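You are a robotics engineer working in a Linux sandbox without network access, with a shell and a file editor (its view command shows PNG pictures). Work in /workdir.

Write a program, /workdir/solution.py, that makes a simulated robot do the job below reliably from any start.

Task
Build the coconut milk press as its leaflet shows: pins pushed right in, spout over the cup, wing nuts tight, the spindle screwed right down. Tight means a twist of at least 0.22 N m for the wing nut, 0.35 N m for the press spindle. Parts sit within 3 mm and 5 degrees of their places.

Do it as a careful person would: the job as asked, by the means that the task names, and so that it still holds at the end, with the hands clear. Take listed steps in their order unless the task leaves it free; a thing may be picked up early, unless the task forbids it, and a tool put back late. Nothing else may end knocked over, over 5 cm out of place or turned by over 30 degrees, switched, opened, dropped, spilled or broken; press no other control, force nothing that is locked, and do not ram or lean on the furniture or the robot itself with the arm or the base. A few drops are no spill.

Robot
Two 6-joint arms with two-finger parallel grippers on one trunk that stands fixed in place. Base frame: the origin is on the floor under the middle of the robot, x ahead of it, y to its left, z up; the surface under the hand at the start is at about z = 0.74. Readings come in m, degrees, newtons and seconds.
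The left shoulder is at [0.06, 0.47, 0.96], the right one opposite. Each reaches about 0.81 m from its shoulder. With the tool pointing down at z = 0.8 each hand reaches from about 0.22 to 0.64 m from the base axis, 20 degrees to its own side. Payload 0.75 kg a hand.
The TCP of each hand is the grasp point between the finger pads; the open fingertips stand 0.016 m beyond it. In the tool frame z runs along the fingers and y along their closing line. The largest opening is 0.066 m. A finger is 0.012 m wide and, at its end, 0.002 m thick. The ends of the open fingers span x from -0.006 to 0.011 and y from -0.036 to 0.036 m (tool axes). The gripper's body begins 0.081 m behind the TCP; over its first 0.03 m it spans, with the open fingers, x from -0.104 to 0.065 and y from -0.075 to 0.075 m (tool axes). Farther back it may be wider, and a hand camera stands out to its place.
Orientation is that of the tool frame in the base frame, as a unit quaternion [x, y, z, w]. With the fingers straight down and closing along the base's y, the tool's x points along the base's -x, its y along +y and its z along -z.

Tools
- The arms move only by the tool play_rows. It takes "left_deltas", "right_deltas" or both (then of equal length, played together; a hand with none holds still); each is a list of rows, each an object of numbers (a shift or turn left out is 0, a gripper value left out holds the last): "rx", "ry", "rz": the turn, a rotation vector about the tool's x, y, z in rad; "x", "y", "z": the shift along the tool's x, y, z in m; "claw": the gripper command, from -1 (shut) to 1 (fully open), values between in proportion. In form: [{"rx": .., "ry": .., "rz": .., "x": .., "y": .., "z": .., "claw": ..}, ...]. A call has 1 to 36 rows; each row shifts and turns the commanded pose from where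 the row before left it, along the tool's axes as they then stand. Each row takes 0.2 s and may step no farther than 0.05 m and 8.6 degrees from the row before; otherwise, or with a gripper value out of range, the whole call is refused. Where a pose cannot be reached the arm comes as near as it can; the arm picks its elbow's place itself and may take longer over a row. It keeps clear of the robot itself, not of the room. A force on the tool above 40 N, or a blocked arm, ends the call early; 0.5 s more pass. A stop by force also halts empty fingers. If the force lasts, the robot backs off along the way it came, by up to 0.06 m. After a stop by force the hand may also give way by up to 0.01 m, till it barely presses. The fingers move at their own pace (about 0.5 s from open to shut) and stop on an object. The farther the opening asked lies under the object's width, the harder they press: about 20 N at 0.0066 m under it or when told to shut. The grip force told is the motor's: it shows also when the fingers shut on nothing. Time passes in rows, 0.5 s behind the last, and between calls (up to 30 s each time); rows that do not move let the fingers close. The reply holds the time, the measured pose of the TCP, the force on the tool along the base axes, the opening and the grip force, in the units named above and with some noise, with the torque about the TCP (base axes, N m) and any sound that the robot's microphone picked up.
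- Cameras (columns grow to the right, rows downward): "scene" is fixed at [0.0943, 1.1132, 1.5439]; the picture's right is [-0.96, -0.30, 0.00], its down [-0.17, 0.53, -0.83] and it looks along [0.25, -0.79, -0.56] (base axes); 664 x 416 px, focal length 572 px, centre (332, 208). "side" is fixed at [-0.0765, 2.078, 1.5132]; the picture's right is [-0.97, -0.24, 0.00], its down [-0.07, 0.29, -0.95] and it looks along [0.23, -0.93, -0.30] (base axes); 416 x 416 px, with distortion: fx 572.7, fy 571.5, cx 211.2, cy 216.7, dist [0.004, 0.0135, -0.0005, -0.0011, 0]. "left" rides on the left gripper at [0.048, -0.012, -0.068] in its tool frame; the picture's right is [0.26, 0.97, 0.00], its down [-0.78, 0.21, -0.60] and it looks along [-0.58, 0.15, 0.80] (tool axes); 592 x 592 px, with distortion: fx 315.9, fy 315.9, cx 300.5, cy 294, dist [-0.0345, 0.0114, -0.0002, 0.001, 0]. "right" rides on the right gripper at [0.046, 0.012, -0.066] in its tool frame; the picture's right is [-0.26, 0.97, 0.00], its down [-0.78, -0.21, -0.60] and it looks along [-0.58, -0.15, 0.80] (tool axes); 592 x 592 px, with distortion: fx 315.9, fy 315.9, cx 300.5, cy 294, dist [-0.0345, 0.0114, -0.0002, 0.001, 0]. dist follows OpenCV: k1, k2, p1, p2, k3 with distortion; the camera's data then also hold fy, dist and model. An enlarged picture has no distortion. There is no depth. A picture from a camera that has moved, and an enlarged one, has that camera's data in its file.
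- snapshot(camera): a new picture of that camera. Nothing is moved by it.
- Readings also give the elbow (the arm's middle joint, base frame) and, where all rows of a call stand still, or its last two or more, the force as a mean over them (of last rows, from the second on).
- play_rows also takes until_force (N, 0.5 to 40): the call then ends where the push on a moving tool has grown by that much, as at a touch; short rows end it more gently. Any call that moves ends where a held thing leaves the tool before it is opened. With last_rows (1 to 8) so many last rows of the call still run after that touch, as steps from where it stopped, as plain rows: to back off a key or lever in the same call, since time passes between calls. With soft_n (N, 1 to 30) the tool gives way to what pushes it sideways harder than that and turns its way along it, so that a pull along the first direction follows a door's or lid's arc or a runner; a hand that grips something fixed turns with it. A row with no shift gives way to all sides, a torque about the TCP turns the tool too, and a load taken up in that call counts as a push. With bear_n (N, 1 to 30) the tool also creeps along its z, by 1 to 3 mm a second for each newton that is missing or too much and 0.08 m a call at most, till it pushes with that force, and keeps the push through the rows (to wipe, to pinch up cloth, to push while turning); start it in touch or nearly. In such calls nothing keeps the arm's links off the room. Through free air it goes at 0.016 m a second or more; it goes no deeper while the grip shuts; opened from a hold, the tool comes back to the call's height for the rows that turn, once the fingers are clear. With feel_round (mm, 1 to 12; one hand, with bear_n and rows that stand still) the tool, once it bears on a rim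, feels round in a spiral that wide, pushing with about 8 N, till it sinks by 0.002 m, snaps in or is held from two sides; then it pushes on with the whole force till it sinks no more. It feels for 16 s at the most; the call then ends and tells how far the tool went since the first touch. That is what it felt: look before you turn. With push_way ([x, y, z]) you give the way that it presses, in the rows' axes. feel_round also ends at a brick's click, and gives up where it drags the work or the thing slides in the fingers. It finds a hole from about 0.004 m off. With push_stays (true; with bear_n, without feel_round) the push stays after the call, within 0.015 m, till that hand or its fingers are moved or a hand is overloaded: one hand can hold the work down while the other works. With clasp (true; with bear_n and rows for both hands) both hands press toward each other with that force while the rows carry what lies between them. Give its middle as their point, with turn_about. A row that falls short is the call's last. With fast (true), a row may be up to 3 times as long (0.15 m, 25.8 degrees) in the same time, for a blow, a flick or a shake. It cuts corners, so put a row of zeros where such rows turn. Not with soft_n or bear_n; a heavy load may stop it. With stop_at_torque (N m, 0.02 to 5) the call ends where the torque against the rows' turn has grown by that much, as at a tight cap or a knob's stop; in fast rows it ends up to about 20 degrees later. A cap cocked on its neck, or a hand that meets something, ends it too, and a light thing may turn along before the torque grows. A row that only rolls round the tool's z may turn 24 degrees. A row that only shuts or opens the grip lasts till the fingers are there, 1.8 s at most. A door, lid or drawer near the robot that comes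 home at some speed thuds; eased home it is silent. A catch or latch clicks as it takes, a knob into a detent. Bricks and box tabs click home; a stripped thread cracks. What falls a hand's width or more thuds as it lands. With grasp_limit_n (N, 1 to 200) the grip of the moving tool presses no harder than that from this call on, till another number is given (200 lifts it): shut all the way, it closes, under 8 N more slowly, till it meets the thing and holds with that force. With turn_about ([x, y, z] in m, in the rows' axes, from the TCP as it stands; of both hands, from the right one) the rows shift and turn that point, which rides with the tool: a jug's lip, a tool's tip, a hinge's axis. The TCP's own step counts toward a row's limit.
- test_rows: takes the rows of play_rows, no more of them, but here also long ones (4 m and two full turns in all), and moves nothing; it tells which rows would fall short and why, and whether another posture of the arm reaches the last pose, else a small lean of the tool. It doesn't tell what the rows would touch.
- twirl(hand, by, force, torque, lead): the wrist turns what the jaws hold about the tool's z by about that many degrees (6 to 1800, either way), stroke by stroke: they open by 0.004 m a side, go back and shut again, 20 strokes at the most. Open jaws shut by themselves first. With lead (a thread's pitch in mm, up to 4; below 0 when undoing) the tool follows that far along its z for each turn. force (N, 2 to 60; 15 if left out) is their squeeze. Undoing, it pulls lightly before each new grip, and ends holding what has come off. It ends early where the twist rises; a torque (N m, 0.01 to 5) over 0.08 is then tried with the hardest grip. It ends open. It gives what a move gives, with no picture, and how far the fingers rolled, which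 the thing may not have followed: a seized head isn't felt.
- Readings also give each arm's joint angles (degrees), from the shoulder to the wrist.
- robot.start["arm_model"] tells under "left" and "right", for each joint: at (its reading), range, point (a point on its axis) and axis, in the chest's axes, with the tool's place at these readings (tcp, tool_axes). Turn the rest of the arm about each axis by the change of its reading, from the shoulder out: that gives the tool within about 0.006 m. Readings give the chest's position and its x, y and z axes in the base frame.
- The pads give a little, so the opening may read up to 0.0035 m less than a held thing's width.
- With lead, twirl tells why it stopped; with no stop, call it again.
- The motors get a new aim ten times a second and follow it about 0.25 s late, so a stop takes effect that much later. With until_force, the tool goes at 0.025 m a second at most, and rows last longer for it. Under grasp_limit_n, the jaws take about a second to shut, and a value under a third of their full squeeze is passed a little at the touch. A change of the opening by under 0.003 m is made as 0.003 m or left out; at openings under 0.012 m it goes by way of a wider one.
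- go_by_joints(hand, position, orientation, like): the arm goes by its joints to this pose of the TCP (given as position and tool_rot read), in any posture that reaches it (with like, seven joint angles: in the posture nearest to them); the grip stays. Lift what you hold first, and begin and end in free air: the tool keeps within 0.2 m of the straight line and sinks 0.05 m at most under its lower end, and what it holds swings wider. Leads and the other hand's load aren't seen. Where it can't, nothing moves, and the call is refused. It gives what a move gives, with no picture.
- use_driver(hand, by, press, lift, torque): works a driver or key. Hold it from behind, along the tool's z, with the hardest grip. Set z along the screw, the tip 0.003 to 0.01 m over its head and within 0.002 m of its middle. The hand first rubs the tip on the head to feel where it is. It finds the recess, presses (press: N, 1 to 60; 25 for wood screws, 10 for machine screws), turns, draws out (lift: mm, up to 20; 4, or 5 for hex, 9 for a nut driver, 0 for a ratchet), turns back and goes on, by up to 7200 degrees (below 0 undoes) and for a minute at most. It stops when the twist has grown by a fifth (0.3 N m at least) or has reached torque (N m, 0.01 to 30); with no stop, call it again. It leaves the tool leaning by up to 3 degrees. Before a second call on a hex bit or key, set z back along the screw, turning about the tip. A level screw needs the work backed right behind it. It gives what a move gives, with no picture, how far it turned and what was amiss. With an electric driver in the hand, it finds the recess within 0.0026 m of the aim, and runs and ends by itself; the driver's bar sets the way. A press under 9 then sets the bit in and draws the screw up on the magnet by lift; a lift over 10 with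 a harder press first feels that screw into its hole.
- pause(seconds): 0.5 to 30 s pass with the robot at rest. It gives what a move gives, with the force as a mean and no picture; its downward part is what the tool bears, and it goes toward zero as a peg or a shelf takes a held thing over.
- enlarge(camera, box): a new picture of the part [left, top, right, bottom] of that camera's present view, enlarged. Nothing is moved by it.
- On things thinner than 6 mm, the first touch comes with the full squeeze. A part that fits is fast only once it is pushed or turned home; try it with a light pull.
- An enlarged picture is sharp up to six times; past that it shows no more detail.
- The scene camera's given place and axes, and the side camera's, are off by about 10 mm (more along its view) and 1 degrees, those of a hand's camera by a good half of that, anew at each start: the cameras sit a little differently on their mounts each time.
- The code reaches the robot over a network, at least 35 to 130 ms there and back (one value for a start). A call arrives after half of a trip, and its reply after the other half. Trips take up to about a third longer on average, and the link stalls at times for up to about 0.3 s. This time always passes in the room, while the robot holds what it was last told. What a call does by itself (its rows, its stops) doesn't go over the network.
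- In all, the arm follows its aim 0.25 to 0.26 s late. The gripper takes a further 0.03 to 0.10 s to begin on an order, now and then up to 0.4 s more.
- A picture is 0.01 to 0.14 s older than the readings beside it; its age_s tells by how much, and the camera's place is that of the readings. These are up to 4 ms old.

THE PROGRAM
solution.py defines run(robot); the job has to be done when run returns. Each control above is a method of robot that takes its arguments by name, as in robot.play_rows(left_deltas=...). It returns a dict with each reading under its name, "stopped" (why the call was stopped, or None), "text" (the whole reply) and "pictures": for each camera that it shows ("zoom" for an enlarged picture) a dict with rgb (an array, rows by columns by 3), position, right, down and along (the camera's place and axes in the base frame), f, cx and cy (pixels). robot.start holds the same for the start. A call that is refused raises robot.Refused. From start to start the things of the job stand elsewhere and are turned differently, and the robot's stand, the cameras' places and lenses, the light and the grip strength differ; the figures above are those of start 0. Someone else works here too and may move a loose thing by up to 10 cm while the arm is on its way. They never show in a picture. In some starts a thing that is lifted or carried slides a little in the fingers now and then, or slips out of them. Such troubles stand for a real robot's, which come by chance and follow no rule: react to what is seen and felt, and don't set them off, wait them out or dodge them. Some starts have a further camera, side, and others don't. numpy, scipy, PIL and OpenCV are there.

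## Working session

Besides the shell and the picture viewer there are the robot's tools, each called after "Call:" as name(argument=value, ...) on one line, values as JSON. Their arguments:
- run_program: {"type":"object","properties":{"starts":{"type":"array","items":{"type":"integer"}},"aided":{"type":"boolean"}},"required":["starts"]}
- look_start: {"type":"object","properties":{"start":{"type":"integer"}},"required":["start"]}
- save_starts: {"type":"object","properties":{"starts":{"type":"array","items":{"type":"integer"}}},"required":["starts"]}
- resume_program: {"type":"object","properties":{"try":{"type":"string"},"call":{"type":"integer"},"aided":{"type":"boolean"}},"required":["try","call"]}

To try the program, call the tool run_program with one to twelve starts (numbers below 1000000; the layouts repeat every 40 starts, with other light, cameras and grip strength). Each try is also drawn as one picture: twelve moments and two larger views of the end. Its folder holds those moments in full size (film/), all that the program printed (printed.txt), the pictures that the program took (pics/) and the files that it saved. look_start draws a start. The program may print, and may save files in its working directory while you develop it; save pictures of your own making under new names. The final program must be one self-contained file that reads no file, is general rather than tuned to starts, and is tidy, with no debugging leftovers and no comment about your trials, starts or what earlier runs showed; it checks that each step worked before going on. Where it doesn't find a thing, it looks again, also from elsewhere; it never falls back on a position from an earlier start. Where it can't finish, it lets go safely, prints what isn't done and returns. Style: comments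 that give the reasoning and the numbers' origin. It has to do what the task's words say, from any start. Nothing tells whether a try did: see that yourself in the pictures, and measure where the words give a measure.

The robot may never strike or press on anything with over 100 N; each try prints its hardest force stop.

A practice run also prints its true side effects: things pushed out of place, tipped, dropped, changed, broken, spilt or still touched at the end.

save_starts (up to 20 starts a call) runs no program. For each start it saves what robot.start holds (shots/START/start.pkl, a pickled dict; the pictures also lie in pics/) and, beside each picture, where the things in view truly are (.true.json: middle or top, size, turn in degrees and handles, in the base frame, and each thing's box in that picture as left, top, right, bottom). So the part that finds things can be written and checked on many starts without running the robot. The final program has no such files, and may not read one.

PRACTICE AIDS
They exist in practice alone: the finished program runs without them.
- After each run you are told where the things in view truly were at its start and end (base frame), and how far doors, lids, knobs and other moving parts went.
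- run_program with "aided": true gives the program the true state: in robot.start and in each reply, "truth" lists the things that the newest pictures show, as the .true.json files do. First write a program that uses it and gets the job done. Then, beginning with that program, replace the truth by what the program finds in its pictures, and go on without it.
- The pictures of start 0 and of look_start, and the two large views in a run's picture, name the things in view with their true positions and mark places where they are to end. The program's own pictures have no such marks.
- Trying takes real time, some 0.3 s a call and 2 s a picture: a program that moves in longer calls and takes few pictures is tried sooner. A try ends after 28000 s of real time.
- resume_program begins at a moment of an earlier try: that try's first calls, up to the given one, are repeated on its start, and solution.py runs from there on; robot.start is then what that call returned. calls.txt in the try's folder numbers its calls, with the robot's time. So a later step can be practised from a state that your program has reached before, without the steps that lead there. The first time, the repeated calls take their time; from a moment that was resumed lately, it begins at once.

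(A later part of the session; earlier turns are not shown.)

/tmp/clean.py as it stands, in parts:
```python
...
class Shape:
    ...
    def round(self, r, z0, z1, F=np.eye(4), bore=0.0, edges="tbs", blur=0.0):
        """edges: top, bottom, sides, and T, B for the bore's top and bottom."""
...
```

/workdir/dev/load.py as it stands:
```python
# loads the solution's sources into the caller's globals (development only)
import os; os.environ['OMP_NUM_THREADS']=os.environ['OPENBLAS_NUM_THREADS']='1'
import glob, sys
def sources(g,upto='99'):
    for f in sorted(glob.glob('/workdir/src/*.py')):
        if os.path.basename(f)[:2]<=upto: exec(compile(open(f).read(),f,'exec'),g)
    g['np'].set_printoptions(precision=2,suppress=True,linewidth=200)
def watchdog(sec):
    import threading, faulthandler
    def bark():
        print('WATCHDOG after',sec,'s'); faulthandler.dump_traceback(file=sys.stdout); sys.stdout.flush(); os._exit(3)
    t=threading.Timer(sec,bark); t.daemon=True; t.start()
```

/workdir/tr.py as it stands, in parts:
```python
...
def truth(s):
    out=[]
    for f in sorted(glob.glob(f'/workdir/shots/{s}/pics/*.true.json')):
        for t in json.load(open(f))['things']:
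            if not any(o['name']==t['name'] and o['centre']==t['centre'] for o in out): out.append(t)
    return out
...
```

```bash
cd /workdir; cat src/85_screw.py src/90_job.py
```

```text
# ---------------------------------------------------------------- running threads down

class Thread:
    """A threaded part, in mm: its pitch, the height of its wings and the axis square to them, the
    opening that clears its hub, and how far past the wings' middle the fingertips go. torque is the
    least that counts as tight (N m)."""

    def __init__(self, pitch, wings, across, opening, past, torque):
        self.pitch, self.wings, self.opening, self.past = (v * MM for v in (pitch, wings, opening, past))
        self.across, self.torque = across, torque


THREADS = {NUT: Thread(1.25, 17, Y, 27, 8, 0.22), SPINDLE: Thread(2, 77, X, 40, 12, 0.35)}


class Fork:
    """Turns a wing nut or the spindle with the half-open fingers standing between its wings: the
    wrist rolls on, lifts clear, rolls back and comes down half a turn behind. Nothing is gripped,
    so the tool may lean, and a few mm off the middle do no harm."""

    END = 120 * DEG   # of a stroke; farther round, the case on the gripper's back nears the forearm
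    FREE = 51 * DEG   # from midway between the wings till a finger meets one

    def __init__(self, hands, thing, seat):
        self.hands, self.rig, self.thing, self.seat = hands, hands.rig, thing, seat
        self.thread = THREADS[thing.kind]
        self.friction = [0.12]  # twists read at the wrist while the thread runs free
        self.arm = self.lean = None

    def posture(self, raised):
        """Readings with the fingers midway between the wings, or raised clear above them."""
        arm, thread = self.arm, self.thread
        centre = carry(self.thing.T, thread.wings * Z) + raised * (thread.past + 0.014 + thread.opening / 2 * np.sin(self.lean)) * Z
        out = unit((centre - arm.shoulder) * [1, 1, 0])
        q = arm.posture(frame(out * np.sin(self.lean) - Z * np.cos(self.lean), cross(Z, out), centre) @ shift(z=thread.past - TIP * MM))
        q[5] = 0
        q[5] = wrap(heading(arm.chain(q).T[:3, 1]) - heading(self.thing.T[:3, :3] @ thread.across) + 35 * DEG, np.pi) - 35 * DEG
        return q

    def come(self):
        """Choose the arm and the least lean that leave room to reach, and go there."""
        options = []
        for self.arm, self.lean in itertools.product(self.rig.arms, np.arange(0, 31, 2.5) * DEG):
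            sweep = np.array([[*self.posture(raised)[:5], roll] for raised in (1, 0) for roll in np.linspace(-self.END, self.END, 9)])
            options.append((strain(sweep).max() + (self.lean / (14 * DEG)) ** 2, self.arm, self.lean, sweep))
        cost, self.arm, self.lean, sweep = min(options, key=lambda o: o[0])
        print('   fork', self.arm.name, 'lean %.0f cost %.2f' % (self.lean / DEG, cost))
        if not np.isfinite(cost):
            raise Trouble(f"no hand reaches over the {self.thing.name}")
        other = self.rig.other(self.arm)
        if self.rig.room(self.arm.balls(sweep), self.rig.things, other).min() < MARGIN:
            self.rig.park(other)
        self.arm.grip(self.thread.opening)
        self.rig.travel(self.arm, self.posture(1))

    def look(self):
        """See how the part stands under the raised hand."""
        thing = self.thing
        for doubt in (spread(2, (0.7, 0.7, 10)), spread(4, (2, 2, 45))):
            gauge = Gauge(self.hands.eyes, self.arm, thing.middle, {thing: doubt})
            gauge.take(self.hands.eyes.look(self.arm, thing.middle, thing.shape.size + 0.015))
            if gauge.scores[thing] > LIKELY:
                wings = carry(thing.T, self.thread.wings * Z)
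                thing.T = around(thing.T, wings, cross(thing.T[:3, 2], Z))
                print('   z %.1f' % (wings[2] / MM))
                return
        raise Lost(thing)

    def twist(self):
        return -self.arm.moment @ self.arm.T[:3, 2]

    def tighten(self):
        """Creep on to twice the torque that counts as tight, for the wrist's reading is good only to
        0.1 N m. The seats give: each degree adds about 0.025 N m."""
        arm, goal, step = self.arm, 2 * self.thread.torque + np.median(self.friction), 3 * DEG
        while arm.aim[5] < self.END + 35 * DEG:
            arm.play(arm.roll(arm.aim[5] + step) + [{}])
            print('      roll %.0f twist %.2f' % (arm.q[5] / DEG, self.twist()))
            if self.twist() > goal:
                return True
            step = np.clip((goal - self.twist()) / 0.03, 2, 8) * DEG
        return False

    def stroke(self):
        """Turn the part by up to half a turn. Tells whether it has come tight."""
        arm, thing, low, tight = self.arm, self.thing, self.posture(0), False
        arm.play(arm.roll(low[5]) + arm.rows(arm.lead(arm.paced(np.linspace([*arm.q[:5], low[5]], low, 8), 0.01))))
        miss = change(arm.T, arm.chain(low).T)[:3]
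        if miss[2] > -8 * MM:  # else a finger stands on a wing
            try:
                # At this pace the stop comes some 15 degrees late, about where the part is tight.
                arm.play(arm.roll(self.END, 12 * DEG), stop_at_torque=0.12)
                self.friction.append(self.twist())
            except Trouble as trouble:
                if "torque" not in str(trouble):
                    raise
                tight = self.tighten()
            ahead = heading(thing.T[:3, :3] @ self.thread.across) - heading(arm.T[:3, 1]) - self.FREE
            thing.T = moved(thing.T, -self.thread.pitch * (ahead % np.pi) / (2 * np.pi) * Z) @ turn(Z, -ahead)
        print('      stroke', miss / MM, 'twist %.2f' % self.friction[-1])
        back = arm.q[5] - 15 * DEG
        arm.play(arm.roll(back) + arm.rows(arm.lead(arm.paced(np.linspace([*arm.q[:5], back], [*self.posture(1)[:5], back], 8), 0.015))))
        if arm.adrift:
            arm.take_aim()
        return tight

    def drive(self):
        """Run the part down and tighten it. False if it doesn't come tight in the turns that takes."""
        self.come()
        for _ in range(int(2 * self.seat.travel / self.thread.pitch) + 8):
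            self.look()
            if self.stroke():
                self.look()
                return True
        return False


# ---------------------------------------------------------------- the job

# The leaflet's steps in their order; before them the base is brought within reach.
STEPS = ("cup", "left post", "right post", "left pin", "right pin", "pan", "basket", "plunger", "crosshead",
         "left nut", "right nut", "spindle")
PATIENCE = 3 * 3600  # s of real time; well short of the 28000 s at which a run is cut off


class Stuck(Exception):
    """The job can't be finished."""


class Job:
    def __init__(self, robot):
        self.rig = Rig(robot)
        self.eyes = Eyes(self.rig)
        self.finder = Finder(self.rig, self.eyes)
        self.planner = Planner(self.rig)
        self.hands = Hands(self.rig, self.eyes, self.finder)
        self.done = []
        self.deadline = time.monotonic() + PATIENCE

    def part(self, name):
        """The part that sits in the seat of this name."""
        return next((t for t in self.rig.things if t.seat == name), None)

    def seat(self, name):
        """The leaflet's places, each told from the parts that are there before it."""
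        base, side = self.finder.base, 1 if name.startswith("left") else -1
        post = self.part(name.split()[0] + " post")

        def on(thing, x, y, z, turned_by=np.eye(4)):
            return lambda: thing.T @ shift(x * MM, y * MM, z * MM) @ turned_by

        if name == "cup":
            return Seat(name, CUP, on(base, CUP_X, 0, PLATE), [base], 4)
        if name.endswith("post"):
            return Seat(name, POST, on(base, 0, side * POST_Y, PLATE), [base], SOCKET_TOP - PLATE)
        if name.endswith("pin"):
            return Seat(name, PIN, on(base, -SOCKET_X, side * POST_Y, PIN_Z, ALONG_X), [base], 31.2, 24, (0, 0, 31.2), Z, 0.04, force=25)
        if name == "pan":
            return Seat(name, PAN, on(base, 0, 0, RECESS_Z), [base], 8.7, radius=0.09)
        if name == "basket":
            return Seat(name, BASKET, on(self.part("pan"), 0, 0, PAN_FLOOR), [self.part("pan")], 6.5, radius=0.07)
        if name == "plunger":
            return Seat(name, PLUNGER, on(self.part("basket"), 0, 0, 0), [self.part("basket")], 65, radius=0.06)
        if name == "crosshead":
            posts = [self.part("left post"), self.part("right post")]

            def across():
                left, right = (carry(p.T, (SHOULDER_Z + 20) * MM * Z) for p in posts)
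                return frame(base.T[:3, 2], left - right, (left + right) / 2) @ shift(z=-20 * MM)

            return Seat(name, CROSSHEAD, across, posts, STUD_TOP - SHOULDER_Z, radius=0.105, wriggle=3.5)
        crosshead = self.part("crosshead")
        # A nut slides 3.5 mm onto its stud before the thread begins, the spindle 20 mm into its boss.
        if name.endswith("nut"):
            return Seat(name, NUT, on(post, 0, 0, STUD_TOP - 3.5), [post, crosshead], 3.5, 24, radius=0.035, wriggle=2.5, travel=8.5)
        return Seat(name, SPINDLE, on(crosshead, 0, 0, 6), [crosshead], 20, 24, travel=20.4)

    def put_aside(self, arm, T):
        """Put the held part down at the pose T, and see how it has come to lie."""
        thing = arm.held
        self.hands.put_down(arm, T)
        self.rig.things.remove(thing)
        try:
            fit = self.finder.close_up(thing.kind, thing.T)
        finally:
            self.rig.things.append(thing)
        print('   put down %.2f' % fit.merit, change(thing.T, fit.T) / np.repeat([MM, DEG], 3))
        if fit.merit < LIKELY:
            raise Lost(thing)
        thing.T = fit.T

    def tow(self):
        tower = Tower(self.rig, self.hands, self.planner)
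        for _ in range(5):
            if arm := self.holder():
                self.put_aside(arm, self.planner.aside(arm))
            arm, bite, poses, near = tower.choose()
            print('tow', tower.awkwardness(self.finder.base.T), arm and (arm.name, bite.centre, poses[-1][:2, 3], tower.awkwardness(poses[-1]), [t.name for t in near]))
            if not arm:
                return
            if near:
                thing, source = near[0], self.planner.source(near[0])
                plan = self.planner.detour(source, keep_off=lambda p: norm(poses[:, :2, 3] - p[:2], axis=1).min() < 0.18 + thing.shape.size)
                if not plan.arm:
                    tower.fixed.append(thing)
                    continue
                self.hands.take(plan, thing, source.out)
                self.put_aside(plan.arm, plan.end)
            else:
                tower.pull(arm, bite, poses)
                self.finder.relocate(arm)

    def holder(self):
        return next((arm for arm in self.rig.arms if arm.held), None)

    def fetch(self, seat):
        """Get a part for a seat into a hand that can put it in. Gives the arm and the part's pose there."""
        planner = self.planner
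        for _ in range(4):
            if arm := self.holder():
                end = planner.onward(arm, planner.target(arm.held, seat)) if arm.held.kind is seat.kind else None
                if end is not None and arm.bite.penalty < 1.5:
                    return arm, end
                self.put_aside(arm, planner.aside(arm))
            if all(t.seat for t in self.finder.found(seat.kind)):
                self.finder.find([seat.kind])
            loose = [t for t in self.finder.found(seat.kind) if not t.seat]
            if not loose:
                raise Stuck(f"no loose {seat.kind.name} is to be seen")
            # One that went in only part of the way comes first.
            begun = [t for t in loose if t.anchor]
            sources = [Spot(self.rig, t, t.T @ t.kind.symmetries, -seat.inward * (seat.depth + 0.014) * (t.kind not in (PIN, *THREADS))) for t in begun]
            t0 = time.time()
            options = [(planner.move(source, planner.target(source.thing, seat)), source) for source in sources or map(planner.source, loose)]
            plan, source = min(options, key=lambda o: o[0].cost)
            print(seat.name, 'plan %.2f' % plan.cost, plan.arm and (plan.arm.name, plan.bite.centre / MM, round(angle(plan.start[:3, :3] @ plan.bite.G[:3, 2], -Z) / DEG), round(angle(plan.end[:3, :3] @ plan.bite.G[:3, 2], -Z) / DEG)), '%.1fs' % (time.time() - t0))
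            if plan.cost > 3 and not begun:
                detour = planner.detour(source, planner.target(source.thing, seat))
                print('   detour %.2f' % detour.cost, detour.arm and (detour.arm.name, detour.end[:3, 3], detour.end[2, :3]), '%.1fs' % (time.time() - t0))
                if detour.cost + 1.5 < plan.cost:
                    self.hands.take(detour, source.thing, source.out)
                    self.put_aside(detour.arm, detour.end)
                    continue
            if not plan.arm:
                raise Stuck(f"no hold takes the {seat.kind.name} to its place")
            self.hands.take(plan, source.thing, source.out)
            return plan.arm, plan.end
        raise Trouble(f"the {seat.kind.name} doesn't come to lie within reach")

    def sits(self, name):
        """Whether a part is within the job's 3 mm and 5 degrees of its place; a pin has to be right in."""
        thing, seat = self.part(name), self.seat(name)
        off, turned_by = self.hands.inspect(thing, seat)
        return off < 2.8 and turned_by < 4.5 and (thing.kind is not PIN or seat.short(thing) < 1.3 * MM)

    def square_up(self):
        """Each measurement leaves some of the arm's error in the things. So start from how they must
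        be: the base flat on the table, and the parts that guide others in the middle of their play."""
        base = self.finder.base
        base.T = pose(rot(heading(base.T[:3, 0]) * Z), (*base.T[:2, 3], TABLE))
        for name in self.done:
            thing, seat = self.part(name), self.seat(name)
            thing.attach(base)
            if thing.kind in (POST, PAN, BASKET, CROSSHEAD):
                thing.T = seat.place() @ seat.variant(thing.T)

    def step(self, name):
        self.square_up()
        seat = self.seat(name)
        if not self.part(name):
            arm, end = self.fetch(seat)
            thing = arm.held
            self.hands.fit(arm, seat, end)
            thing.seat = name
            self.hands.leave(arm, self.finder.base)
        thing = self.part(name)
        tight = not seat.travel or Fork(self.hands, thing, seat).drive()
        if not (tight and (self.sits(name) or self.sits(name))):  # a second look, before it is taken again
            thing.seat = None
            raise Trouble(f"the {thing.name} doesn't sit right")
        self.done.append(name)

    def recover(self, trouble):
        """Get the hands free, and find out where things are now."""
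        lost = [trouble.thing] if isinstance(trouble, Lost) else []
        for arm in self.rig.arms:
            if arm.held and arm.width < 0.8 * MM:  # the fingers have shut on nothing
                lost.append(arm.held)
                arm.held.attach(None)
                self.rig.things.remove(arm.held)
                arm.held = None
            elif arm.tried:  # next time, holds unlike this one come first
                for bite in arm.tried[0].bites:
                    bite.penalty += (0.3 if lost else 0.8) * (norm(change(bite.G, arm.tried[1].G)[3:]) < 25 * DEG)
            arm.tried = None
            self.hands.back_off(arm)
        for thing in lost:
            self.finder.find_again(thing)
        if arm := self.holder():
            try:
                self.hands.check_hold(arm)
            except Trouble:
                self.put_aside(arm, self.planner.aside(arm))

    def insist(self, action, *arguments, tries=6):
        """Try something till it works, recovering after each mishap."""
        trouble = None
        for _ in range(tries):
            if time.monotonic() > self.deadline:
                raise Stuck("time is up")
            try:
                if trouble:
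                    self.recover(trouble)
                return action(*arguments)
            except (Trouble, ValueError) as caught:  # a picture with too little in it can upset a fit
                trouble = caught
                print('!!', __import__('traceback').format_exc(limit=-3) if not isinstance(caught, Trouble) else '')
                print(f"Trouble: {trouble}.")
        raise Stuck(trouble)

    def build(self):
        self.insist(self.finder.survey, tries=3)
        with contextlib.suppress(Stuck):  # the arms may reach the base where it is, if awkwardly
            self.insist(self.tow, tries=4)
        for name in STEPS:
            self.insist(self.step, name)

    def clear_hands(self):
        """Put down what is still held, and take both arms out of the way."""
        for arm in self.rig.arms:
            with contextlib.suppress(Trouble):
                self.hands.back_off(arm)
                if arm.held:
                    self.hands.put_down(arm, self.planner.aside(arm))
            with contextlib.suppress(Trouble):
                self.rig.park(arm)


def finish(job):
    try:
        job.build()
    except Stuck as reason:
        print(f"Giving up: {reason}.")
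    finally:
        job.clear_hands()
    undone = [name for name in STEPS if name not in job.done]
    print(f"Not done: {', '.join(undone)}." if undone else "The press is built.")


def run(robot):
    finish(Job(robot))
```

```bash
cd /workdir; cat src/60_find.py; cat dev/tap.py dev/devsol.sh dev/lg
```

```text
# ---------------------------------------------------------------- finding things

# Merits of a fit: beyond doubt even from afar, and good enough in a close-up.
SURE, LIKELY = 0.72, 0.55


def patches(view, colour, height):
    """Patches of a colour, largest first, as (area in square metres, place if it lies at this height)."""
    mask = cv2.morphologyEx(view.colours()[colour].astype(np.uint8), cv2.MORPH_CLOSE, np.ones((5, 5), np.uint8))
    _, _, stats, centres = cv2.connectedComponentsWithStats(mask)
    places = view.on_level(centres[1:], height)
    areas = stats[1:, cv2.CC_STAT_AREA] * (view.project(places)[1] / view.f) ** 2
    return sorted(zip(areas, places), key=lambda p: -p[0])


def lying(kind, rest, yaw, place):
    """The pose of a part in one of its rests, with its middle over a place on a level top."""
    T = turn(Z, yaw) @ rest
    return moved(T, place - carry(T, kind.shape.middle) * [1, 1, 0])


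class Finder:
    """Finds the base, the boards and the loose parts, wherever they are."""

    def __init__(self, rig, eyes):
        self.rig, self.eyes = rig, eyes
        self.base = None

    def first_sight(self):
        """The base is the largest red thing on the table. The arms aren't calibrated yet."""
        left, right = self.rig.arms
        for arm, y in ((left, 0.05), (right, -0.05), (left, 0.25), (right, -0.25)):
            place = np.array([0.48, y, TABLE])
            for radius in (0.5, 0.18):
                view = self.eyes.watch([arm], place, radius, 0.42, 60)
                found = [p for area, p in patches(view, "red", TABLE + 0.02) if area > 0.01 and 0.2 < p[0] < 0.8]
                if not found:
                    break
                place = found[0] - 0.02 * Z
            else:
                priors = [Fit(lying(BASE, np.eye(4), yaw, place), spread((10, 10, 15), (3, 3, 7)))
                          for yaw in np.arange(0, 360, 20) * DEG]
                fit = locate(view, BASE.shape, priors, tries=60)
                fit = refine(view, BASE.shape, fit.T, Fit(fit.T, spread(20, 5)))
                print('first', fit.score)
                if fit.score > 0.55:
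                    if not self.base:
                        self.base = Thing(BASE, fit.T)
                        self.rig.things.append(self.base)
                    self.base.T = self.eyes.sighted(view, fit)[0]
                    return
        raise Trouble("the base is nowhere to be seen")

    def calibrate(self, arm, off=3.0):
        """Look at the base, which may be so many mm off, from one more posture unlike those before."""
        eyes, base = self.eyes, self.base
        before = np.array([s[1] for s in eyes.sightings if s[0] is arm]).reshape(-1, 6)

        def dislike(_, q, toward):
            novelty = norm((q[..., None, :] - before) * [1, 1, 1, 1, 1, 0.5], axis=-1).min(-1, initial=1.4)
            return -1.5 * novelty + np.maximum(np.abs(q[..., 3]) - 1.5, 0)

        view = eyes.watch([arm], base.middle, 0.15, 0.33, 55, [base], dislike)
        across = lever(base.middle - view.eye)
        prior = Fit(base.T, across @ eyes.camera_doubt(view) @ across.T + spread((off, off, 1), (0.3, 0.3, off / 2)))
        fit = locate(view, BASE.shape, [prior], eyes.blinds(base), tries=100, keep=4)
        fit = refine(view, BASE.shape, fit.T, Fit(fit.T, spread(20, 5)), eyes.blinds(base))
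        print(arm.name, 'score %.2f' % fit.score, change(prior.T, fit.T, BASE.shape.middle) / np.repeat([MM, DEG], 3))
        if fit.score > LIKELY:
            base.T, misfit = eyes.sighted(view, fit)
        return fit.score > LIKELY

    def relocate(self, arm):
        """Find the base where it has been moved to."""
        self.eyes.spell += 1
        if not (self.calibrate(arm, 10) or self.calibrate(self.rig.other(arm), 35)):
            self.first_sight()
        for arm in self.rig.other(arm), arm:
            self.calibrate(arm)

    def grounded(self, kind, T, eye):
        """The pose T slid along the line of sight till the part lies on what is under it."""
        corners = carry(T, kind.shape.corners)
        gap = (corners[:, 2] - self.rig.top(corners, 3 * MM)).min()
        sight = carry(T, kind.shape.middle) - eye
        return moved(T, sight * gap / -min(sight[2], -0.3 * norm(sight)))

    def pin_down(self, view, kind, T, blinds, off=3.0, lean=6.0, tries=30):
        """Fit a loose thing near the pose T, which is so many mm and degrees in doubt; parts may lean
        on the edge of a board. What the picture leaves open is settled by the top that it lies on."""
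        shape = kind.shape
        doubt = spread((off, off, max(off, 4)), lean) if kind in PARTS else spread((off, off, 4), (0.4, 0.4, 6))
        fit = locate(view, shape, [Fit(T, doubt)], blinds, tries)
        if kind in PARTS:
            fit = refine(view, shape, fit.T, Fit(self.grounded(kind, fit.T, view.eye), doubt), blinds, 4)
        else:
            fit.T = pose(rot(heading(fit.T[:3, 0]) * Z), (*fit.T[:2, 3], TABLE))
        if kind.colour:  # edges alone are too little to go by
            inside = carry(fit.T, kind.paint)
            u, v = np.round(view.project(inside[view.sees(inside, blinds=blinds)])[0]).astype(int).T
            fit.score *= min(1, 0.5 + (view.colours()[kind.colour][v, u].sum() + 0.25) / (len(u) + 0.5))
        # A round part that is upside down or on its side looks much like one that stands.
        fallen = kind.stands and kind is not POST and fit.T[2, 2] < 0.8
        fit.eye, fit.score = view.eye, fit.score / kind.clarity - 0.1 * fallen
        return fit

    def hits(self, view, kind, rests, places, reach):
        """Coarse search: each rest at each yaw is slid over the picture round each place.
        Gives the best response and pose for each place and rest."""
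        shape, hits = kind.shape, []
        for place in places:
            zoom = view.f / view.project(place)[1]
            level = int(np.clip(np.log2(shape.size * zoom / 14), 0, 3))
            half = np.full(2, min(int(reach * zoom / 2 ** level) + 1, view.SLIDE))
            for rest in rests:
                period = 360 // len(kind.symmetries) if abs(rest[2, 2]) > 0.99 else 360
                best = (0, None)
                yaws = np.arange(0, period, 15 if shape.size < 0.05 or period < 20 else 7.5)
                for yaw in (np.arange(-30, 31, 5) if kind is LEAFLET else yaws) * DEG:  # that faces the robot
                    T = lying(kind, rest, yaw, place)
                    trace = Trace(view, shape, T, None, 80)
                    if trace.share > 0.3 and len(trace) > 12:
                        response = view.slide(trace.uv, trace.bins, trace.weights, level, half)
                        if kind.colour:
                            paint = view.project(carry(T, kind.paint))[0]
                            response += 0.25 * view.slide(paint, view.BINS + COLOURS.index(kind.colour), np.ones(len(paint)), level, half)
                        if response.max() > best[0]:
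                            middle = carry(T, shape.middle)
                            step = (np.array(np.unravel_index(response.argmax(), response.shape))[::-1] - half) * 2 ** level
                            best = response.max(), moved(T, view.on_level(view.project(middle)[0] + step, middle[2]) - middle)
                if best[0]:
                    hits.append(best)
        return sorted(hits, key=lambda hit: -hit[0])

    def guesses(self, view, kind, thorough, near=None):
        """Likely poses of a kind in a view, or only near a place. Unless the search is thorough,
        only the usual rests are tried, and only where the kind's colour shows."""
        size = kind.shape.size
        reach = float(np.clip(0.9 * size, 0.03, 0.06))
        if near is not None:
            places, reach = np.array([near]), max(0.015, 0.35 * size)
        elif kind.colour in ("red", "brass") and not thorough:
            places = [p for area, p in patches(view, kind.colour, TABLE + 0.012) if 0.06 < area / size ** 2 < 4]
            places, reach = np.reshape(places, (-1, 3)), min(0.5 * size, 0.04)
        else:
            places = np.array([(x, y, TABLE) for x in np.arange(0.27, 0.92, 1.4 * reach) for y in np.arange(-0.7, 0.7, 1.4 * reach)])
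        leaflet = [(t.shape, t.T, -5 * MM) for t in self.found(LEAFLET)]
        places = places[view.sees(places + 0.01 * Z, blinds=leaflet) & (places[:, 0] > 0.6 if kind is LEAFLET else self.in_reach(places))]
        rests = [np.eye(4)]
        if kind in PARTS:
            places[:, 2] = self.rig.top(places)
            heights = np.array([carry(rest, kind.weight)[2] for rest in kind.rests])
            if thorough or not kind.stands:
                rests = [r for r, height in zip(kind.rests, heights) if thorough or height < 1.6 * heights.min()]
        if kind is POST:  # it stands only in a holder
            rests = [rest for rest in rests if abs(rest[2, 2]) < 0.5]
        poses = [T for _, T in self.hits(view, kind, rests, places, reach) if not self.ruled_out(kind, T, view.eye)]
        poses = poses[:4 * kind.count + 2 * len(rests)]
        for board in self.found(FRAME_BOARD):
            for holder in HOLDERS.get(kind, []):
                fits = [refine(view, kind.shape, board.T @ T, Fit(board.T @ T, spread(3, (1, 1, 4))), reach=10) for T in holder]
                poses += [fit.T for fit in sorted(fits, key=lambda fit: -fit.score)[:2] if fit.score > 0.3]
        return poses

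    def in_reach(self, places):
        """Whether places lie beyond the table's near edge and where a hand can get to."""
        far = np.min([norm((places - arm.shoulder)[..., :2], axis=-1) for arm in self.rig.arms], 0)
        return (places[..., 0] > 0.255) & (far < 0.8)

    def found(self, kind):
        return [t for t in self.rig.things if t.kind is kind]

    def ruled_out(self, kind, T, eye):
        """Whether a thing so placed would be off the table or in a known one, or is just that one seen amiss."""
        if kind is not LEAFLET and not self.in_reach(carry(T, kind.shape.middle)):
            return True
        if kind not in PARTS:
            return any(norm(t.middle - carry(T, kind.shape.middle)) < 0.18 for t in self.rig.things if t.kind in TOPS)
        points = carry(T, 0.8 * kind.balls[:, :3] + 0.2 * kind.shape.middle)
        covered = np.zeros(len(points), bool)
        for thing in self.rig.things:
            if thing.kind in (*PARTS, LEAFLET) and norm(thing.middle - points[0]) < 2 * kind.shape.size + thing.shape.size + 0.1:
                back = inv(thing.T)
                if (thing.shape.gap(carry(back, points)) < -1.5 * MM).mean() > 0.15:
                    return True
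                covered |= thing.shape.hides(carry(back, eye), carry(back, points + 0.03 * unit(points - eye)), 1.5 * MM)
        return covered.mean() > 0.6

    def leads(self, view, kind, thorough, near=None):
        """Fits of a kind in a view, the best first."""
        blinds = self.eyes.blinds(None)
        fits = [self.pin_down(view, kind, T, blinds, 3 + 20 * kind.shape.size) for T in self.guesses(view, kind, thorough, near)]
        return sorted((fit for fit in fits if fit.share > 0.5), key=lambda fit: -fit.merit)

    def close_fit(self, view, kind, T, blinds):
        """The best fit in a close view of a thing that should be at the pose T."""
        fit = self.pin_down(view, kind, T, blinds, 4, tries=80)
        if fit.merit < SURE:
            fit = max(fit, self.pin_down(view, kind, T, blinds, 8, 10, 200), key=lambda fit: fit.merit)
        return fit

    def close_up(self, kind, T):
        """Look closely at where a thing is thought to be; gives the best fit there."""
        guess = Thing(kind, T)
        view = self.eyes.watch(self.rig.arms, guess.middle, guess.shape.size + 0.02, 0.17 + guess.shape.size, 60, [guess])
        fits = [self.close_fit(view, kind, T, self.eyes.blinds(None))]
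        if kind is PAN:  # but for its spout, it looks the same after each quarter turn
            fits += [self.pin_down(view, kind, fits[0].T @ turn(Z, a * DEG), self.eyes.blinds(None)) for a in (90, 180, 270)]
        if fits[0].merit < SURE or kind is NUT:  # a nut's rests look alike from afar
            fits += self.leads(view, kind, not kind.stands, guess.middle)[:1]
        fit = max(fits, key=lambda fit: fit.merit)
        self.eyes.drawn.append((view, kind.shape, inv(view.C) @ fit.T))
        print('  v%d close %s %.2f' % (view.n, kind.name, fit.merit), carry(fit.T, kind.shape.middle) / MM, 'tilt %.0f' % (angle(fit.T[:3, 2], Z) / DEG))
        return fit

    def search(self, views, kind, thorough=False):
        """Add what is missing of a kind to the known things. Nothing counts as found till a second,
        closer look from elsewhere has borne it out."""
        def adopt(fit):
            if self.missing([kind]) and not self.ruled_out(kind, fit.T, fit.eye):
                self.rig.things.append(Thing(kind, fit.T))

        if not self.missing([kind]):
            return
        t0 = time.time()
        leads = sorted((fit for view in views for fit in self.leads(view, kind, thorough)), key=lambda fit: -fit.merit)
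        print(kind.name, '%.1fs' % (time.time() - t0), [(round(float(f.merit), 2), (carry(f.T, kind.shape.middle) * 1e3).astype(int).tolist()) for f in leads[:5]])
        tried, likely = [], []
        for fit in leads:
            middle = carry(fit.T, kind.shape.middle)
            if (self.missing([kind]) and fit.merit > max([0.45] + [f.merit - 0.15 for f in likely][kind.count - 1:]) and len(tried) < kind.count + 2
                    and all(norm(middle - p) > 0.02 for p in tried) and not self.ruled_out(kind, fit.T, fit.eye)):
                tried.append(middle)
                with contextlib.suppress(Trouble):  # where no camera gets, no hand would
                    fit = fit if kind is LEAFLET else self.close_up(kind, fit.T)
                    if fit.merit > SURE:
                        adopt(fit)
                    elif fit.merit > LIKELY:
                        likely.append(fit)
        for fit in sorted(likely, key=lambda fit: -fit.merit):
            adopt(fit)

    def missing(self, kinds):
        return [kind for kind in kinds if len(self.found(kind)) < kind.count]

    def tour(self, places, radius, slope):
        views = []
        for x, y in places:
            with contextlib.suppress(Trouble):  # the other places' pictures overlap this one's
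                views.append(self.eyes.watch([self.rig.arms[int(y < 0)]], np.array([x, y, TABLE]), radius, 0.5, slope))
        return views

    def find(self, kinds, near=None):
        """Search the table, ever more closely and from other sides, till all of these kinds are found."""
        fine = [(0.36, 0.42), (0.62, 0.42), (0.6, 0.18), (0.36, 0.16), (0.36, -0.12), (0.6, -0.14), (0.6, -0.4), (0.36, -0.4)]
        rounds = [([(0.47, 0.32), (0.47, -0.27)], 0.26, 65, False), (fine, 0.18, 75, False), ([], 0, 0, True), (fine, 0.18, 50, True)]
        if near is not None:
            rounds = [([near[:2]], 0.16, 70, False), ([near[:2]], 0.18, 50, False), ([], 0, 0, True), *rounds]
        views = []
        for places, radius, slope, thorough in rounds:
            if self.missing(kinds):
                views = self.tour(places, radius, slope) or views
                for kind in kinds:
                    self.search(views, kind, thorough)
        return not self.missing(kinds)

    def find_again(self, thing):
        """Look for a thing that has been moved or dropped, first round where it was."""
        if thing is self.base:
            return self.relocate(next(arm for arm in self.rig.arms if not arm.held))
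        if thing in self.rig.things:
            self.rig.things.remove(thing)
        self.find([thing.kind], thing.middle)

    def survey(self):
        """Calibrate the arms and find everything. Till then the arms keep above the tallest part
        (a post on its board) and above the leaflet, which stands at the back."""
        rig = self.rig
        unknown = [obstacle("table's load", 180, 1000, -900, 900, 0, 920), obstacle("table's back", 620, 1000, -900, 900, 0, 1010)]
        rig.things += unknown
        try:
            self.look_round()
        finally:
            rig.things.remove(unknown[0])
            if self.found(LEAFLET):
                rig.things.remove(unknown[1])

    def look_round(self):
        rig = self.rig
        for arm in rig.arms:
            self.eyes.find_mount(arm)
        self.first_sight()
        for arm in rig.arms * 4:
            self.calibrate(arm)
        for arm in rig.arms:
            if self.missing([LEAFLET]):
                self.search([self.eyes.watch([arm], np.array([0.78, self.base.middle[1], 0.87]), 0.3, 0.6, 45)], LEAFLET)
        self.find((FRAME_BOARD, BASKET_BOARD, *PARTS))
# development helpers: loads the sources, draws overlays, saves views
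import load, pickle, os
load.sources(globals())
def overlay(view,items,scale=1):
    im=np.ascontiguousarray(view.rgb[...,::-1]).copy()
    if scale!=1: im=cv2.resize(im,None,fx=scale,fy=scale,interpolation=cv2.INTER_CUBIC)
    cols=[(0,255,0),(255,0,255),(255,255,0),(0,255,255),(255,0,0),(0,128,255)]
    for k,(shape,T) in enumerate(items):
        for u,v in (Trace(view,shape,T,(),1500).uv+.5)*scale-.5: cv2.circle(im,(int(u*8+4),int(v*8+4)),5,cols[k%6],-1,cv2.LINE_AA,3)
    return im
def pack(v): return dict(png=cv2.imencode('.png',v.rgb)[1],f=v.f,cx=v.centre[0]+.5,cy=v.centre[1]+.5,C=v.C,blinds=[(('F',[w for w in range(67) if fingers_shape(w) is s][0]) if s not in (BODY,LINK) else ('B' if s is BODY else 'L',0),T,m) for s,T,m in v.blinds])
def unpack(d):
    v=View(dict(d,rgb=cv2.imdecode(d['png'],1)),d['C']); v.blinds=[(fingers_shape(k[1]) if k[0]=='F' else BODY if k[0]=='B' else LINK,T,m) for k,T,m in d['blinds']]; return v
NAMES={'base':'press base','cup':'white milk cup','pan':'drip pan','basket':'press basket','plunger':'press plunger','post':'press post','pin':'locking pin','crosshead':'press crosshead','wing nut':'wing nut','spindle':'press spindle','frame board':'press frame board','basket board':'press basket board','leaflet':'press leaflet'}
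class Drawn:
    def __init__(s): s.n,s.items=None,[]
    def append(s,x):
        v,shape,T=x
        if v.n!=s.n: s.n,s.items=v.n,[]
        s.items.append((shape,T)); os.makedirs('ov',exist_ok=True); cv2.imwrite('ov/%03d.jpg'%v.n,overlay(v,[(a,v.C@b) for a,b in s.items]))
class Tap:
    """wraps rig/eyes: counts calls, keeps truth and views"""
    def __init__(s,rig,eyes):
        s.rig,s.eyes,s.truth,s.views,s.calls,s.t0=rig,eyes,{},[],0,time.time(); s.last={}; s.data=[]; s.nv=0; eyes.drawn=Drawn()
        s.note(rig.robot.start); call,look=rig.call,eyes.look
        def tcall(m,**a):
            s.calls+=1; r=call(m,**a); s.note(r); s.last=r; r.get('stopped') and print('   STOP',s.calls,str(r['stopped'])[:110]); s.data.append((s.calls,m,[(x.aim.copy(),x.q.copy(),x.force,x.moment) for x in rig.arms])); return r
        def tlook(*a,**k):
            v=look(*a,**k); v.n=s.nv; s.nv+=1; os.makedirs('vw',exist_ok=True); pickle.dump(pack(v),open('vw/%03d.pkl'%v.n,'wb')); return v
        rig.call,eyes.look=tcall,tlook
    def note(s,r):
        by={}
        for t in r.get('truth',[]) or []: by.setdefault(t['name'],[]).append(t)
        for n,ts in by.items():
            old=[o for o in s.truth.get(n,[]) if all(norm(np.subtract(o['centre'],t['centre']))>.01 for t in ts)]
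            s.truth[n]=(ts+old)[:2 if n in('press post','locking pin','wing nut') else 1]
    def errors(s,only=None):
        out=[]
        for t in s.rig.things:
            if NAMES.get(t.name) in s.truth and (only is None or t.name in(only,'base')):
                d=min((t.middle-x['centre'] for x in s.truth[NAMES[t.name]]),key=norm)*1e3
                out.append('%s %s%s'%(t.name,np.round(d,1).tolist(),' WRONG' if norm(d)>15 else ''))
        return '; '.join(out)
KINDS={k.name:k for k in (BASE,*FIXTURES,*PARTS)}
def save(job,tap,name):
    rig=job.rig; th=[t for t in rig.things if t.name in KINDS]
    ref=lambda a: None if a is None else ('arm',rig.arms.index(a)) if isinstance(a,Arm) else ('thing',th.index(a))
    d=dict(calls=tap.calls,things=[(t.name,t.local,ref(t.anchor),t.seat) for t in th],
      arms=[{k:v for k,v in vars(a).items() if k not in('rig','held','bite','tried')}|dict(held=th.index(a.held) if a.held else None,bite=vars(a.bite) if getattr(a,'bite',None) else None) for a in rig.arms],
      sightings=[(rig.arms.index(s[0]),*s[1:]) for s in job.eyes.sightings],spell=job.eyes.spell,doubt=job.eyes.doubt,extra=getattr(job,'extra',None),done=job.done)
    pickle.dump(d,open(f'ck_{name}.pkl','wb')); print('== checkpoint',name,'call',tap.calls,'t',int(time.time()-tap.t0))
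def restore(robot,path):
    d=pickle.load(open(path,'rb')); start=robot.start
    fake=dict(pictures={h:a['lens'] for h,a in zip(HANDS,d['arms'])})
    for h in HANDS: fake|={h+'_joint angles':[0,20,0,70,0,80,0],h+'_position':np.zeros(3),h+'_contact_force':np.zeros(3),h+'_moment':np.zeros(3),h+'_grip_width':0}
    robot.start=fake; job=Job(robot); robot.start=start; rig=job.rig
    th=[Thing(KINDS[n],T) for n,T,_,_ in d['things']]
    for t,(_,_,r,seat) in zip(th,d['things']): t.anchor=None if r is None else rig.arms[r[1]] if r[0]=='arm' else th[r[1]]; t.seat=seat
    rig.things+=th; job.finder.base=job.finder.found(BASE)[0]
    for a,v in zip(rig.arms,d['arms']):
        vars(a).update(v); a.held=None if v['held'] is None else th[v['held']]; a.bite=Bite(**v['bite']) if v['bite'] else None
    job.eyes.sightings=[(rig.arms[s[0]],*s[1:]) for s in d['sightings']]; job.eyes.spell=d['spell']; job.eyes.doubt=d['doubt']; job.extra=d.get('extra'); job.done=d.get('done') or [n for n in STEPS if job.part(n)]
    return job,d['calls']
def harness(robot,body,ck=None,limit=2500,tail=25):
    import traceback,sys
    load.watchdog(limit); out=sys.stdout; sys.stdout=open('log.txt','w',buffering=1)
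    job,calls=restore(robot,ck) if ck else (Job(robot),0)
    tap=Tap(job.rig,job.eyes); tap.calls=calls
    try: body(job,tap)
    except Exception: traceback.print_exc(file=sys.stdout,limit=-4)
    try: pickle.dump(tap.data,open('data.pkl','wb')); save(job,tap,'end')
    except Exception: traceback.print_exc(file=sys.stdout,limit=-4)
    sys.stdout=out; tail and print(''.join(open('log.txt').readlines()[-tail:]))
def offline(path):
    import mock
    m=mock.Mock(0); job,_=restore(m,path if path[0]=='/' else '/workdir/runs/'+path)
    for a in job.rig.arms: m.q[a.name]=a.q.copy(); m.w[a.name]=a.width
    return job
def worst(rig,balls,skip=(),arm=None):
    r=[(round(float(rig.room(balls,skip=[o for o in rig.things if o is not t]).min()/MM),1),t.name) for t in rig.standing(skip)]
    if arm: r.append((round(float(rig.room(balls,skip=rig.things,arm=arm).min()/MM),1),'arm'))
    return sorted(r)[:3]
def tru(tap,name,near):
    t=min(tap.truth[NAMES[name]],key=lambda x:norm(near-x['centre'])); return {k:v for k,v in t.items() if k not in('box','name','size')}
def measure(job,tap,thing,seat,cam,msg='',move=False):
    g=job.hands.gauge(thing.anchor if isinstance(thing.anchor,Arm) else None,thing.middle,seat,thing,spread(2,(3,3,12)))
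    v=job.eyes.watch([cam],thing.middle,.04,.22,30,[thing]) if move else job.eyes.look(cam,thing.middle,thing.shape.size+.015)
    g.take(v); L=inv(job.part('crosshead').T)@thing.T; t=tru(tap,thing.name,thing.middle)
    print('M',msg,'score %.2f'%g.scores[thing],'xyz',L[:3,3]/MM,'tilt %.1f yaw %.0f'%(angle(L[:3,2],Z)/DEG,heading(thing.T[:3,0])/DEG),'| true',t['centre'],t['yaw'],t['tilt'],t['foot_top_z'])

def view_of(run,n): return unpack(pickle.load(open('/workdir/runs/%s/vw/%03d.pkl'%(run,n),'rb')))
def full(robot,ck=None,limit=5000,upto=None):
    """the whole job (or the rest of it) with a checkpoint after each step"""
    def body(job,tap):
        import resource
        insist=job.insist; job.deadline=time.monotonic()+limit-600
        def tinsist(action,*a,**k):
            name=a[0] if a else action.__name__
            if ck and (name=='survey' or name in job.done or name=='tow' and 'survey' not in ck): return
            print('##',name); insist(action,*a,**k); save(job,tap,name.replace(' ',''))
            if name==upto: raise Stuck('stop here')
        job.insist=tinsist
        finish(job)
        r=resource.getrusage(resource.RUSAGE_SELF); print('== cpu %d s, mem %d MB, robot %s s, wall %d'%(r.ru_utime,r.ru_maxrss/1e3,tap.last.get('time_s'),time.time()-tap.t0))
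    harness(robot,body,ck,limit,tail=0)
    print(''.join(l[:200] for l in open('log.txt') if l.startswith(('Trouble','Giving','Not done','The press','== cpu','Traceback','WATCH')) or 'Error' in l))
#!/bin/bash
# usage: devsol.sh "args of full()"
cat > /workdir/solution.py <<F
import sys; sys.path.append('/workdir/dev')
from tap import *
def run(robot): full(robot,$1)
F
#!/bin/bash
# lg RUN FROM_PATTERN [TO_PATTERN]: part of a log without the noise
awk -v a="$2" -v b="${3:-ZZZ}" '$0~a{on=1} on&&$0~b{exit} on' /workdir/runs/$1/log.txt | grep -v "^$\|^!! $\|^     doubt${V:+ZZ}\|^      v${V:+ZZ}" | sed 's/np.float64//g; s/array//g; s/  */ /g' | cut -c1-${W:-190}
```

```bash
cd /workdir; dev/lg 034_start11 "## left pin" | head -90
```

```text
## left pin
left pin plan 3.64 ('right', ([ 0., 0., -13.]), 47, 42) 0.3s
 detour 2.91 ('right', ([ 0.27, -0.13, 0.75]), ([ 1., -0., 0.])) 5.0s
 v81 hover 0.79 [-0.58 -0.74 -2.22 0.18 0.21 -0.22]
 width 13.5 of 14.3 [ 0.35 0.61 1.18 -0.01 -0.2 -0.18]
 lined up, doubt 0.29 [38.94 -2.99 2.6 -0.52 0.62 -0.29]
 brace [57.31 85.54 26.72] [-0.3 -0.17 -0.94]
 braced [ 0.19 0.07 0.61 0.14 -0.15 -0.89] [-0.3 -0.1 26.1]
 F 0 short 29.2 [-0.75 1.99] [ -3.3 -13.2 2.7]
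 F 3 short 28.6 [-0.44 1.12] [-0.3 11.9 -5.6]
 F 5 short 28.0 [-1.83 0.44] [-4.3 11.3 -4.6]
 F 8 short 27.4 [-1.58 0.41] [-6.5 8.7 -4.2]
 F 11 short 26.0 [-2.07 0.59] [-10.3 3.2 -4.5]
 F 11 short 25.7 [-2.25 0.75] [-14.4 -10.5 2.1]
 F 13 short 21.4 [-3.77 0.9 ] [-9.8 14.9 -5.3]
 F 13 short 18.7 [-4.09 1.22] [-15.1 -7.2 0.3]
 F 13 short 15.6 [-3.74 1.22] [-17.2 -10.6 0.4]
 F 13 short 14.3 [-3.74 1.21] [-17.9 -10.3 1.5]
 F 13 short 13.0 [-3.69 1.49] [-18.3 -10. 1.7]
 F 13 short 12.5 [-3.61 1.47] [-16.6 -10.5 0.7]
 STOP 313 stopped in row 4 (right hand): the arm was blocked; the commanded pose is now the measured one
Trouble: the right arm stopped: stopped in row 4 (right hand): the arm was blocked; the commanded pose is now the measured one.
 STOP 319 stopped in row 5 (right hand): the force on the tool passed its limit at 40 N (the readings are from after the
Trouble: the right arm stopped: stopped in row 5 (right hand): the force on the tool passed its limit at 40 N (the readings are from after the stop); the commanded pose is now the measured o
 STOP 321 stopped in row 5 (right hand): the force on the tool passed its limit at 40 N (the readings are from after the
Trouble: the right arm stopped: stopped in row 5 (right hand): the force on the tool passed its limit at 40 N (the readings are from after the stop); the commanded pose is now the measured o
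 STOP 323 stopped in row 5 (right hand): the force on the tool passed its limit at 40 N (the readings are from after the
Trouble: the right arm stopped: stopped in row 5 (right hand): the force on the tool passed its limit at 40 N (the readings are from after the stop); the commanded pose is now the measured o
 STOP 325 stopped in row 5 (right hand): the force on the tool passed its limit at 40 N (the readings are from after the
Trouble: the right arm stopped: stopped in row 5 (right hand): the force on the tool passed its limit at 40 N (the readings are from after the stop); the commanded pose is now the measured o
 STOP 327 stopped in row 5 (right hand): the force on the tool passed its limit at 40 N (the readings are from after the
Trouble: the right arm stopped: stopped in row 5 (right hand): the force on the tool passed its limit at 40 N (the readings are from after the stop); the commanded pose is now the measured o
Giving up: the right arm stopped: stopped in row 5 (right hand): the force on the tool passed its limit at 40 N (the readings are from after the stop); the commanded pose is now the measured
 STOP 330 stopped in row 5 (right hand): the force on the tool passed its limit at 40 N (the readings are from after the
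 STOP 332 stopped in row 4 (right hand): the force on the tool passed its limit at 40 N (the readings are from after the
Not done: left pin, right pin, pan, basket, plunger, crosshead, left nut, right nut, spindle.
== cpu 60 s, mem 347 MB, robot 533.7 s, wall 623
== checkpoint end call 332 t 623
```

```bash
cd /workdir; dev/lg 034_start8 "## pan" | head -40; grep -h "inspect" runs/034_start*/log.txt | sed 's/  */ /g' | sort | head -80
```

```text
## pan
pan plan 0.94 ('left', ([-15.14, 56.51, 24. ]), 30, 30) 0.1s
 v117 hover 0.78 [ 0.44 -0.95 1.89 -0.28 0.01 0.21]
 width 3.3 of 3.0 [ 0.5 -1.02 1. -0.12 0.06 -0.14]
Trouble: the left arm has no free way.
Trouble: the left arm has no free way.
Trouble: the left arm has no free way.
Trouble: the left arm has no free way.
Trouble: the left arm has no free way.
Trouble: the left arm has no free way.
Giving up: the left arm has no free way.
Not done: pan, basket, plunger, crosshead, left nut, right nut, spindle.
== cpu 107 s, mem 306 MB, robot 805.6 s, wall 939
== checkpoint end call 498 t 939
 inspect basket score 0.67 [-0.69 1.69 -0.55 0.36 0.89 0. ]
 inspect crosshead score 0.82 [ 0.01 0.53 -0.7 -0.22 -0.2 0.39]
 inspect cup score 0.00 [ 0.77 -1.57 0.16 -0.26 -0.36 -0. ]
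 inspect cup score 0.00 [ 0.77 -1.57 0.16 -0.26 -0.36 -0. ]
 inspect cup score 0.66 [-0.95 -0.93 0.04 -0.66 -0.06 -0. ]
 inspect cup score 0.69 [-3.43 1.65 0.24 -0.04 -0.05 0. ]
 inspect cup score 0.70 [-3.02 1.72 0.14 -0.02 -0.1 0. ]
 inspect cup score 0.71 [ 1.12 -1.74 -0.08 -0.64 0.6 -0. ]
 inspect cup score 0.73 [ 1.37 -2.86 0.47 -0.3 0.56 -0. ]
 inspect cup score 0.77 [ 0.94 -0.22 -0.1 -0.25 0.24 0. ]
 inspect cup score 0.78 [-8.65 -3.79 3.52 0.01 -0.04 0. ]
 inspect cup score 0.81 [ 0.82 7.17 3.44 -0.02 0.03 -0. ]
 inspect cup score 0.81 [-0.3 8.63 3.07 -0.03 0.02 -0. ]
 inspect cup score 0.82 [ 1.07 6.89 1.7 -0.12 0.06 -0. ]
 inspect cup score 0.82 [-0.29 8.59 3.06 -0.04 0.02 -0. ]
 inspect cup score 0.82 [-1.93 6.34 4.77 -0.22 0.17 -0. ]
 inspect cup score 0.82 [-9.23 1.79 2.95 -0.02 -0.04 -0. ]
 inspect cup score 0.83 [ 0.82 7.15 3.43 -0.02 0.04 -0. ]
 inspect cup score 0.83 [ 1.6 5.31 4.78 -0.22 0.15 0. ]
 inspect cup score 0.83 [ 1.98 5.31 4.81 -0.25 0.09 -0. ]
 inspect cup score 0.83 [ 2.41 -7.79 2.67 0.03 0.08 -0. ]
 inspect cup score 0.83 [-5.66 -0.6 4.94 -4.12 -2.73 -0. ]
 inspect cup score 0.83 [-5.76 -0.59 5.02 -4.09 -2.73 -0. ]
 inspect cup score 0.84 [ 2.31 6.87 3.5 -0.02 0.03 0. ]
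 inspect cup score 0.84 [-0.55 7.46 4.82 -0.13 0.03 -0. ]
 inspect cup score 0.84 [-8.46 1.48 2.96 -0.01 -0.05 -0. ]
 inspect cup score 0.85 [ 0.76 -7.89 2.73 0.02 0.07 0. ]
 inspect cup score 0.85 [-1.21 6.73 3.46 -0.07 0.11 -0. ]
 inspect cup score 0.85 [-1.81 8.88 6.29 0.15 0.2 0. ]
 inspect cup score 0.85 [-3.65 -5.45 2.72 0.03 -0.11 -0. ]
 inspect cup score 0.86 [ 1.23 6.14 6.93 -0.13 0.04 0. ]
 inspect cup score 0.86 [ 2.32 6.83 3.48 -0.05 0.04 0. ]
 inspect cup score 0.86 [-0.69 7.85 5.15 -0.16 0.03 -0. ]
 inspect cup score 0.86 [-1.86 9.02 6.38 0.16 0.18 0. ]
 inspect cup score 0.86 [-2.31 0.69 0.37 -0.14 -0.18 -0. ]
 inspect cup score 0.86 [-4.27 -4.14 2.69 0.03 -0.09 -0. ]
 inspect cup score 0.87 [ 1.06 6.85 3.44 -0.01 0.04 -0. ]
 inspect cup score 0.87 [-0.34 6.23 3.4 -0.08 0.12 -0. ]
 inspect cup score 0.87 [-1.19 6.63 3.41 -0.08 0.08 -0. ]
 inspect cup score 0.87 [-4.27 -4.16 2.7 0.05 -0.08 -0. ]
 inspect cup score 0.87 [-5.15 -3.97 2.73 0.04 -0.12 -0. ]
 inspect cup score 0.88 [-0.51 9.21 6. 0.11 0.11 -0. ]
 inspect cup score 0.89 [-0.32 6.22 3.38 -0.09 0.13 -0. ]
 inspect cup score 0.90 [ 1.91 3.79 5.67 -0.31 0.21 -0. ]
 inspect cup score 0.90 [-0.61 -8.11 2.75 0.02 0.09 0. ]
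 inspect cup score 0.91 [-5.31 -4.97 3.01 0.11 -0.01 0. ]
 inspect pan score 0.82 [-0.06 0.89 -0.42 -0.09 -0.06 -0.09]
 inspect pin score 0.77 [-0.37 0.36 -0.46 -0.1 -0.14 -0.61]
 inspect pin score 0.79 [-0.94 0.23 0.1 0.86 1.28 2.15]
 inspect pin score 0.85 [-0.47 -0.66 -0.33 0.34 -0.96 -0.46]
 inspect pin score 0.86 [-1.13 0.1 -0.58 0.37 -1.04 -0.21]
 inspect plunger score 0.74 [ 0.98 0.62 0.49 0.19 -0.09 0. ]
 inspect post score 0.82 [ 0.02 -0.01 0.44 -0.11 0.26 0.16]
 inspect post score 0.88 [ 0.18 -0.3 0.36 0.07 -0.05 -0.35]
 inspect post score 0.88 [-0.05 0.02 1.03 0.14 -0.1 0.36]
 inspect post score 0.89 [ 0.11 0.02 0.94 0.19 -0.07 1.03]
 inspect post score 0.90 [ 0.07 0.12 0.87 -0.12 -0.05 0.85]
 inspect post score 0.90 [ 0.18 0.03 0.45 -0.07 -0.01 -1.91]
 inspect post score 0.92 [-0.02 -0.1 0.72 0.07 0.03 1.42]
 inspect post score 0.99 [-0.12 -0.27 0.3 0.04 0.17 0.95]
```

```bash
cd /workdir; cat tr.py; python - <<'E'
from tr import *
import collections
S=collections.defaultdict(set)
for s in range(40):
    T=truth(s)
    items = T if isinstance(T,list) else [x for v in T.values() for x in (v if isinstance(v,list) else [v])]
    for t in items:
        if t.get('tilt',0)<0.6: S[t['name']].add(tuple(round(x*1000,1) for x in t['size']))
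for k,v in S.items(): print(k,len(v),sorted(v)[:6])
E
```

```text
import json,glob,pickle,numpy as np
def truth(s):
    out=[]
    for f in sorted(glob.glob(f'/workdir/shots/{s}/pics/*.true.json')):
        for t in json.load(open(f))['things']:
            if not any(o['name']==t['name'] and o['centre']==t['centre'] for o in out): out.append(t)
    return out
def start(s): return pickle.load(open(f'/workdir/shots/{s}/start.pkl','rb'))
press base 1 [(204.0, 196.0, 56.0)]
white milk cup 1 [(54.0, 54.0, 38.0)]
drip pan 1 [(120.0, 146.0, 30.0)]
press basket 1 [(85.0, 85.0, 65.0)]
press plunger 1 [(78.0, 78.0, 74.0)]
press post 1 [(16.0, 16.0, 166.0)]
locking pin 1 [(14.0, 51.0, 14.0)]
press crosshead 1 [(192.0, 34.0, 26.0)]
press frame board 1 [(250.0, 300.0, 50.0)]
press basket board 1 [(250.0, 300.0, 8.0)]
press spindle 1 [(110.0, 24.0, 86.0)]
press leaflet 1 [(420.0, 193.0, 265.0)]
wing nut 1 [(42.0, 17.0, 23.0)]
stirrer pan 1 [(207.0, 269.0, 72.0)]
```

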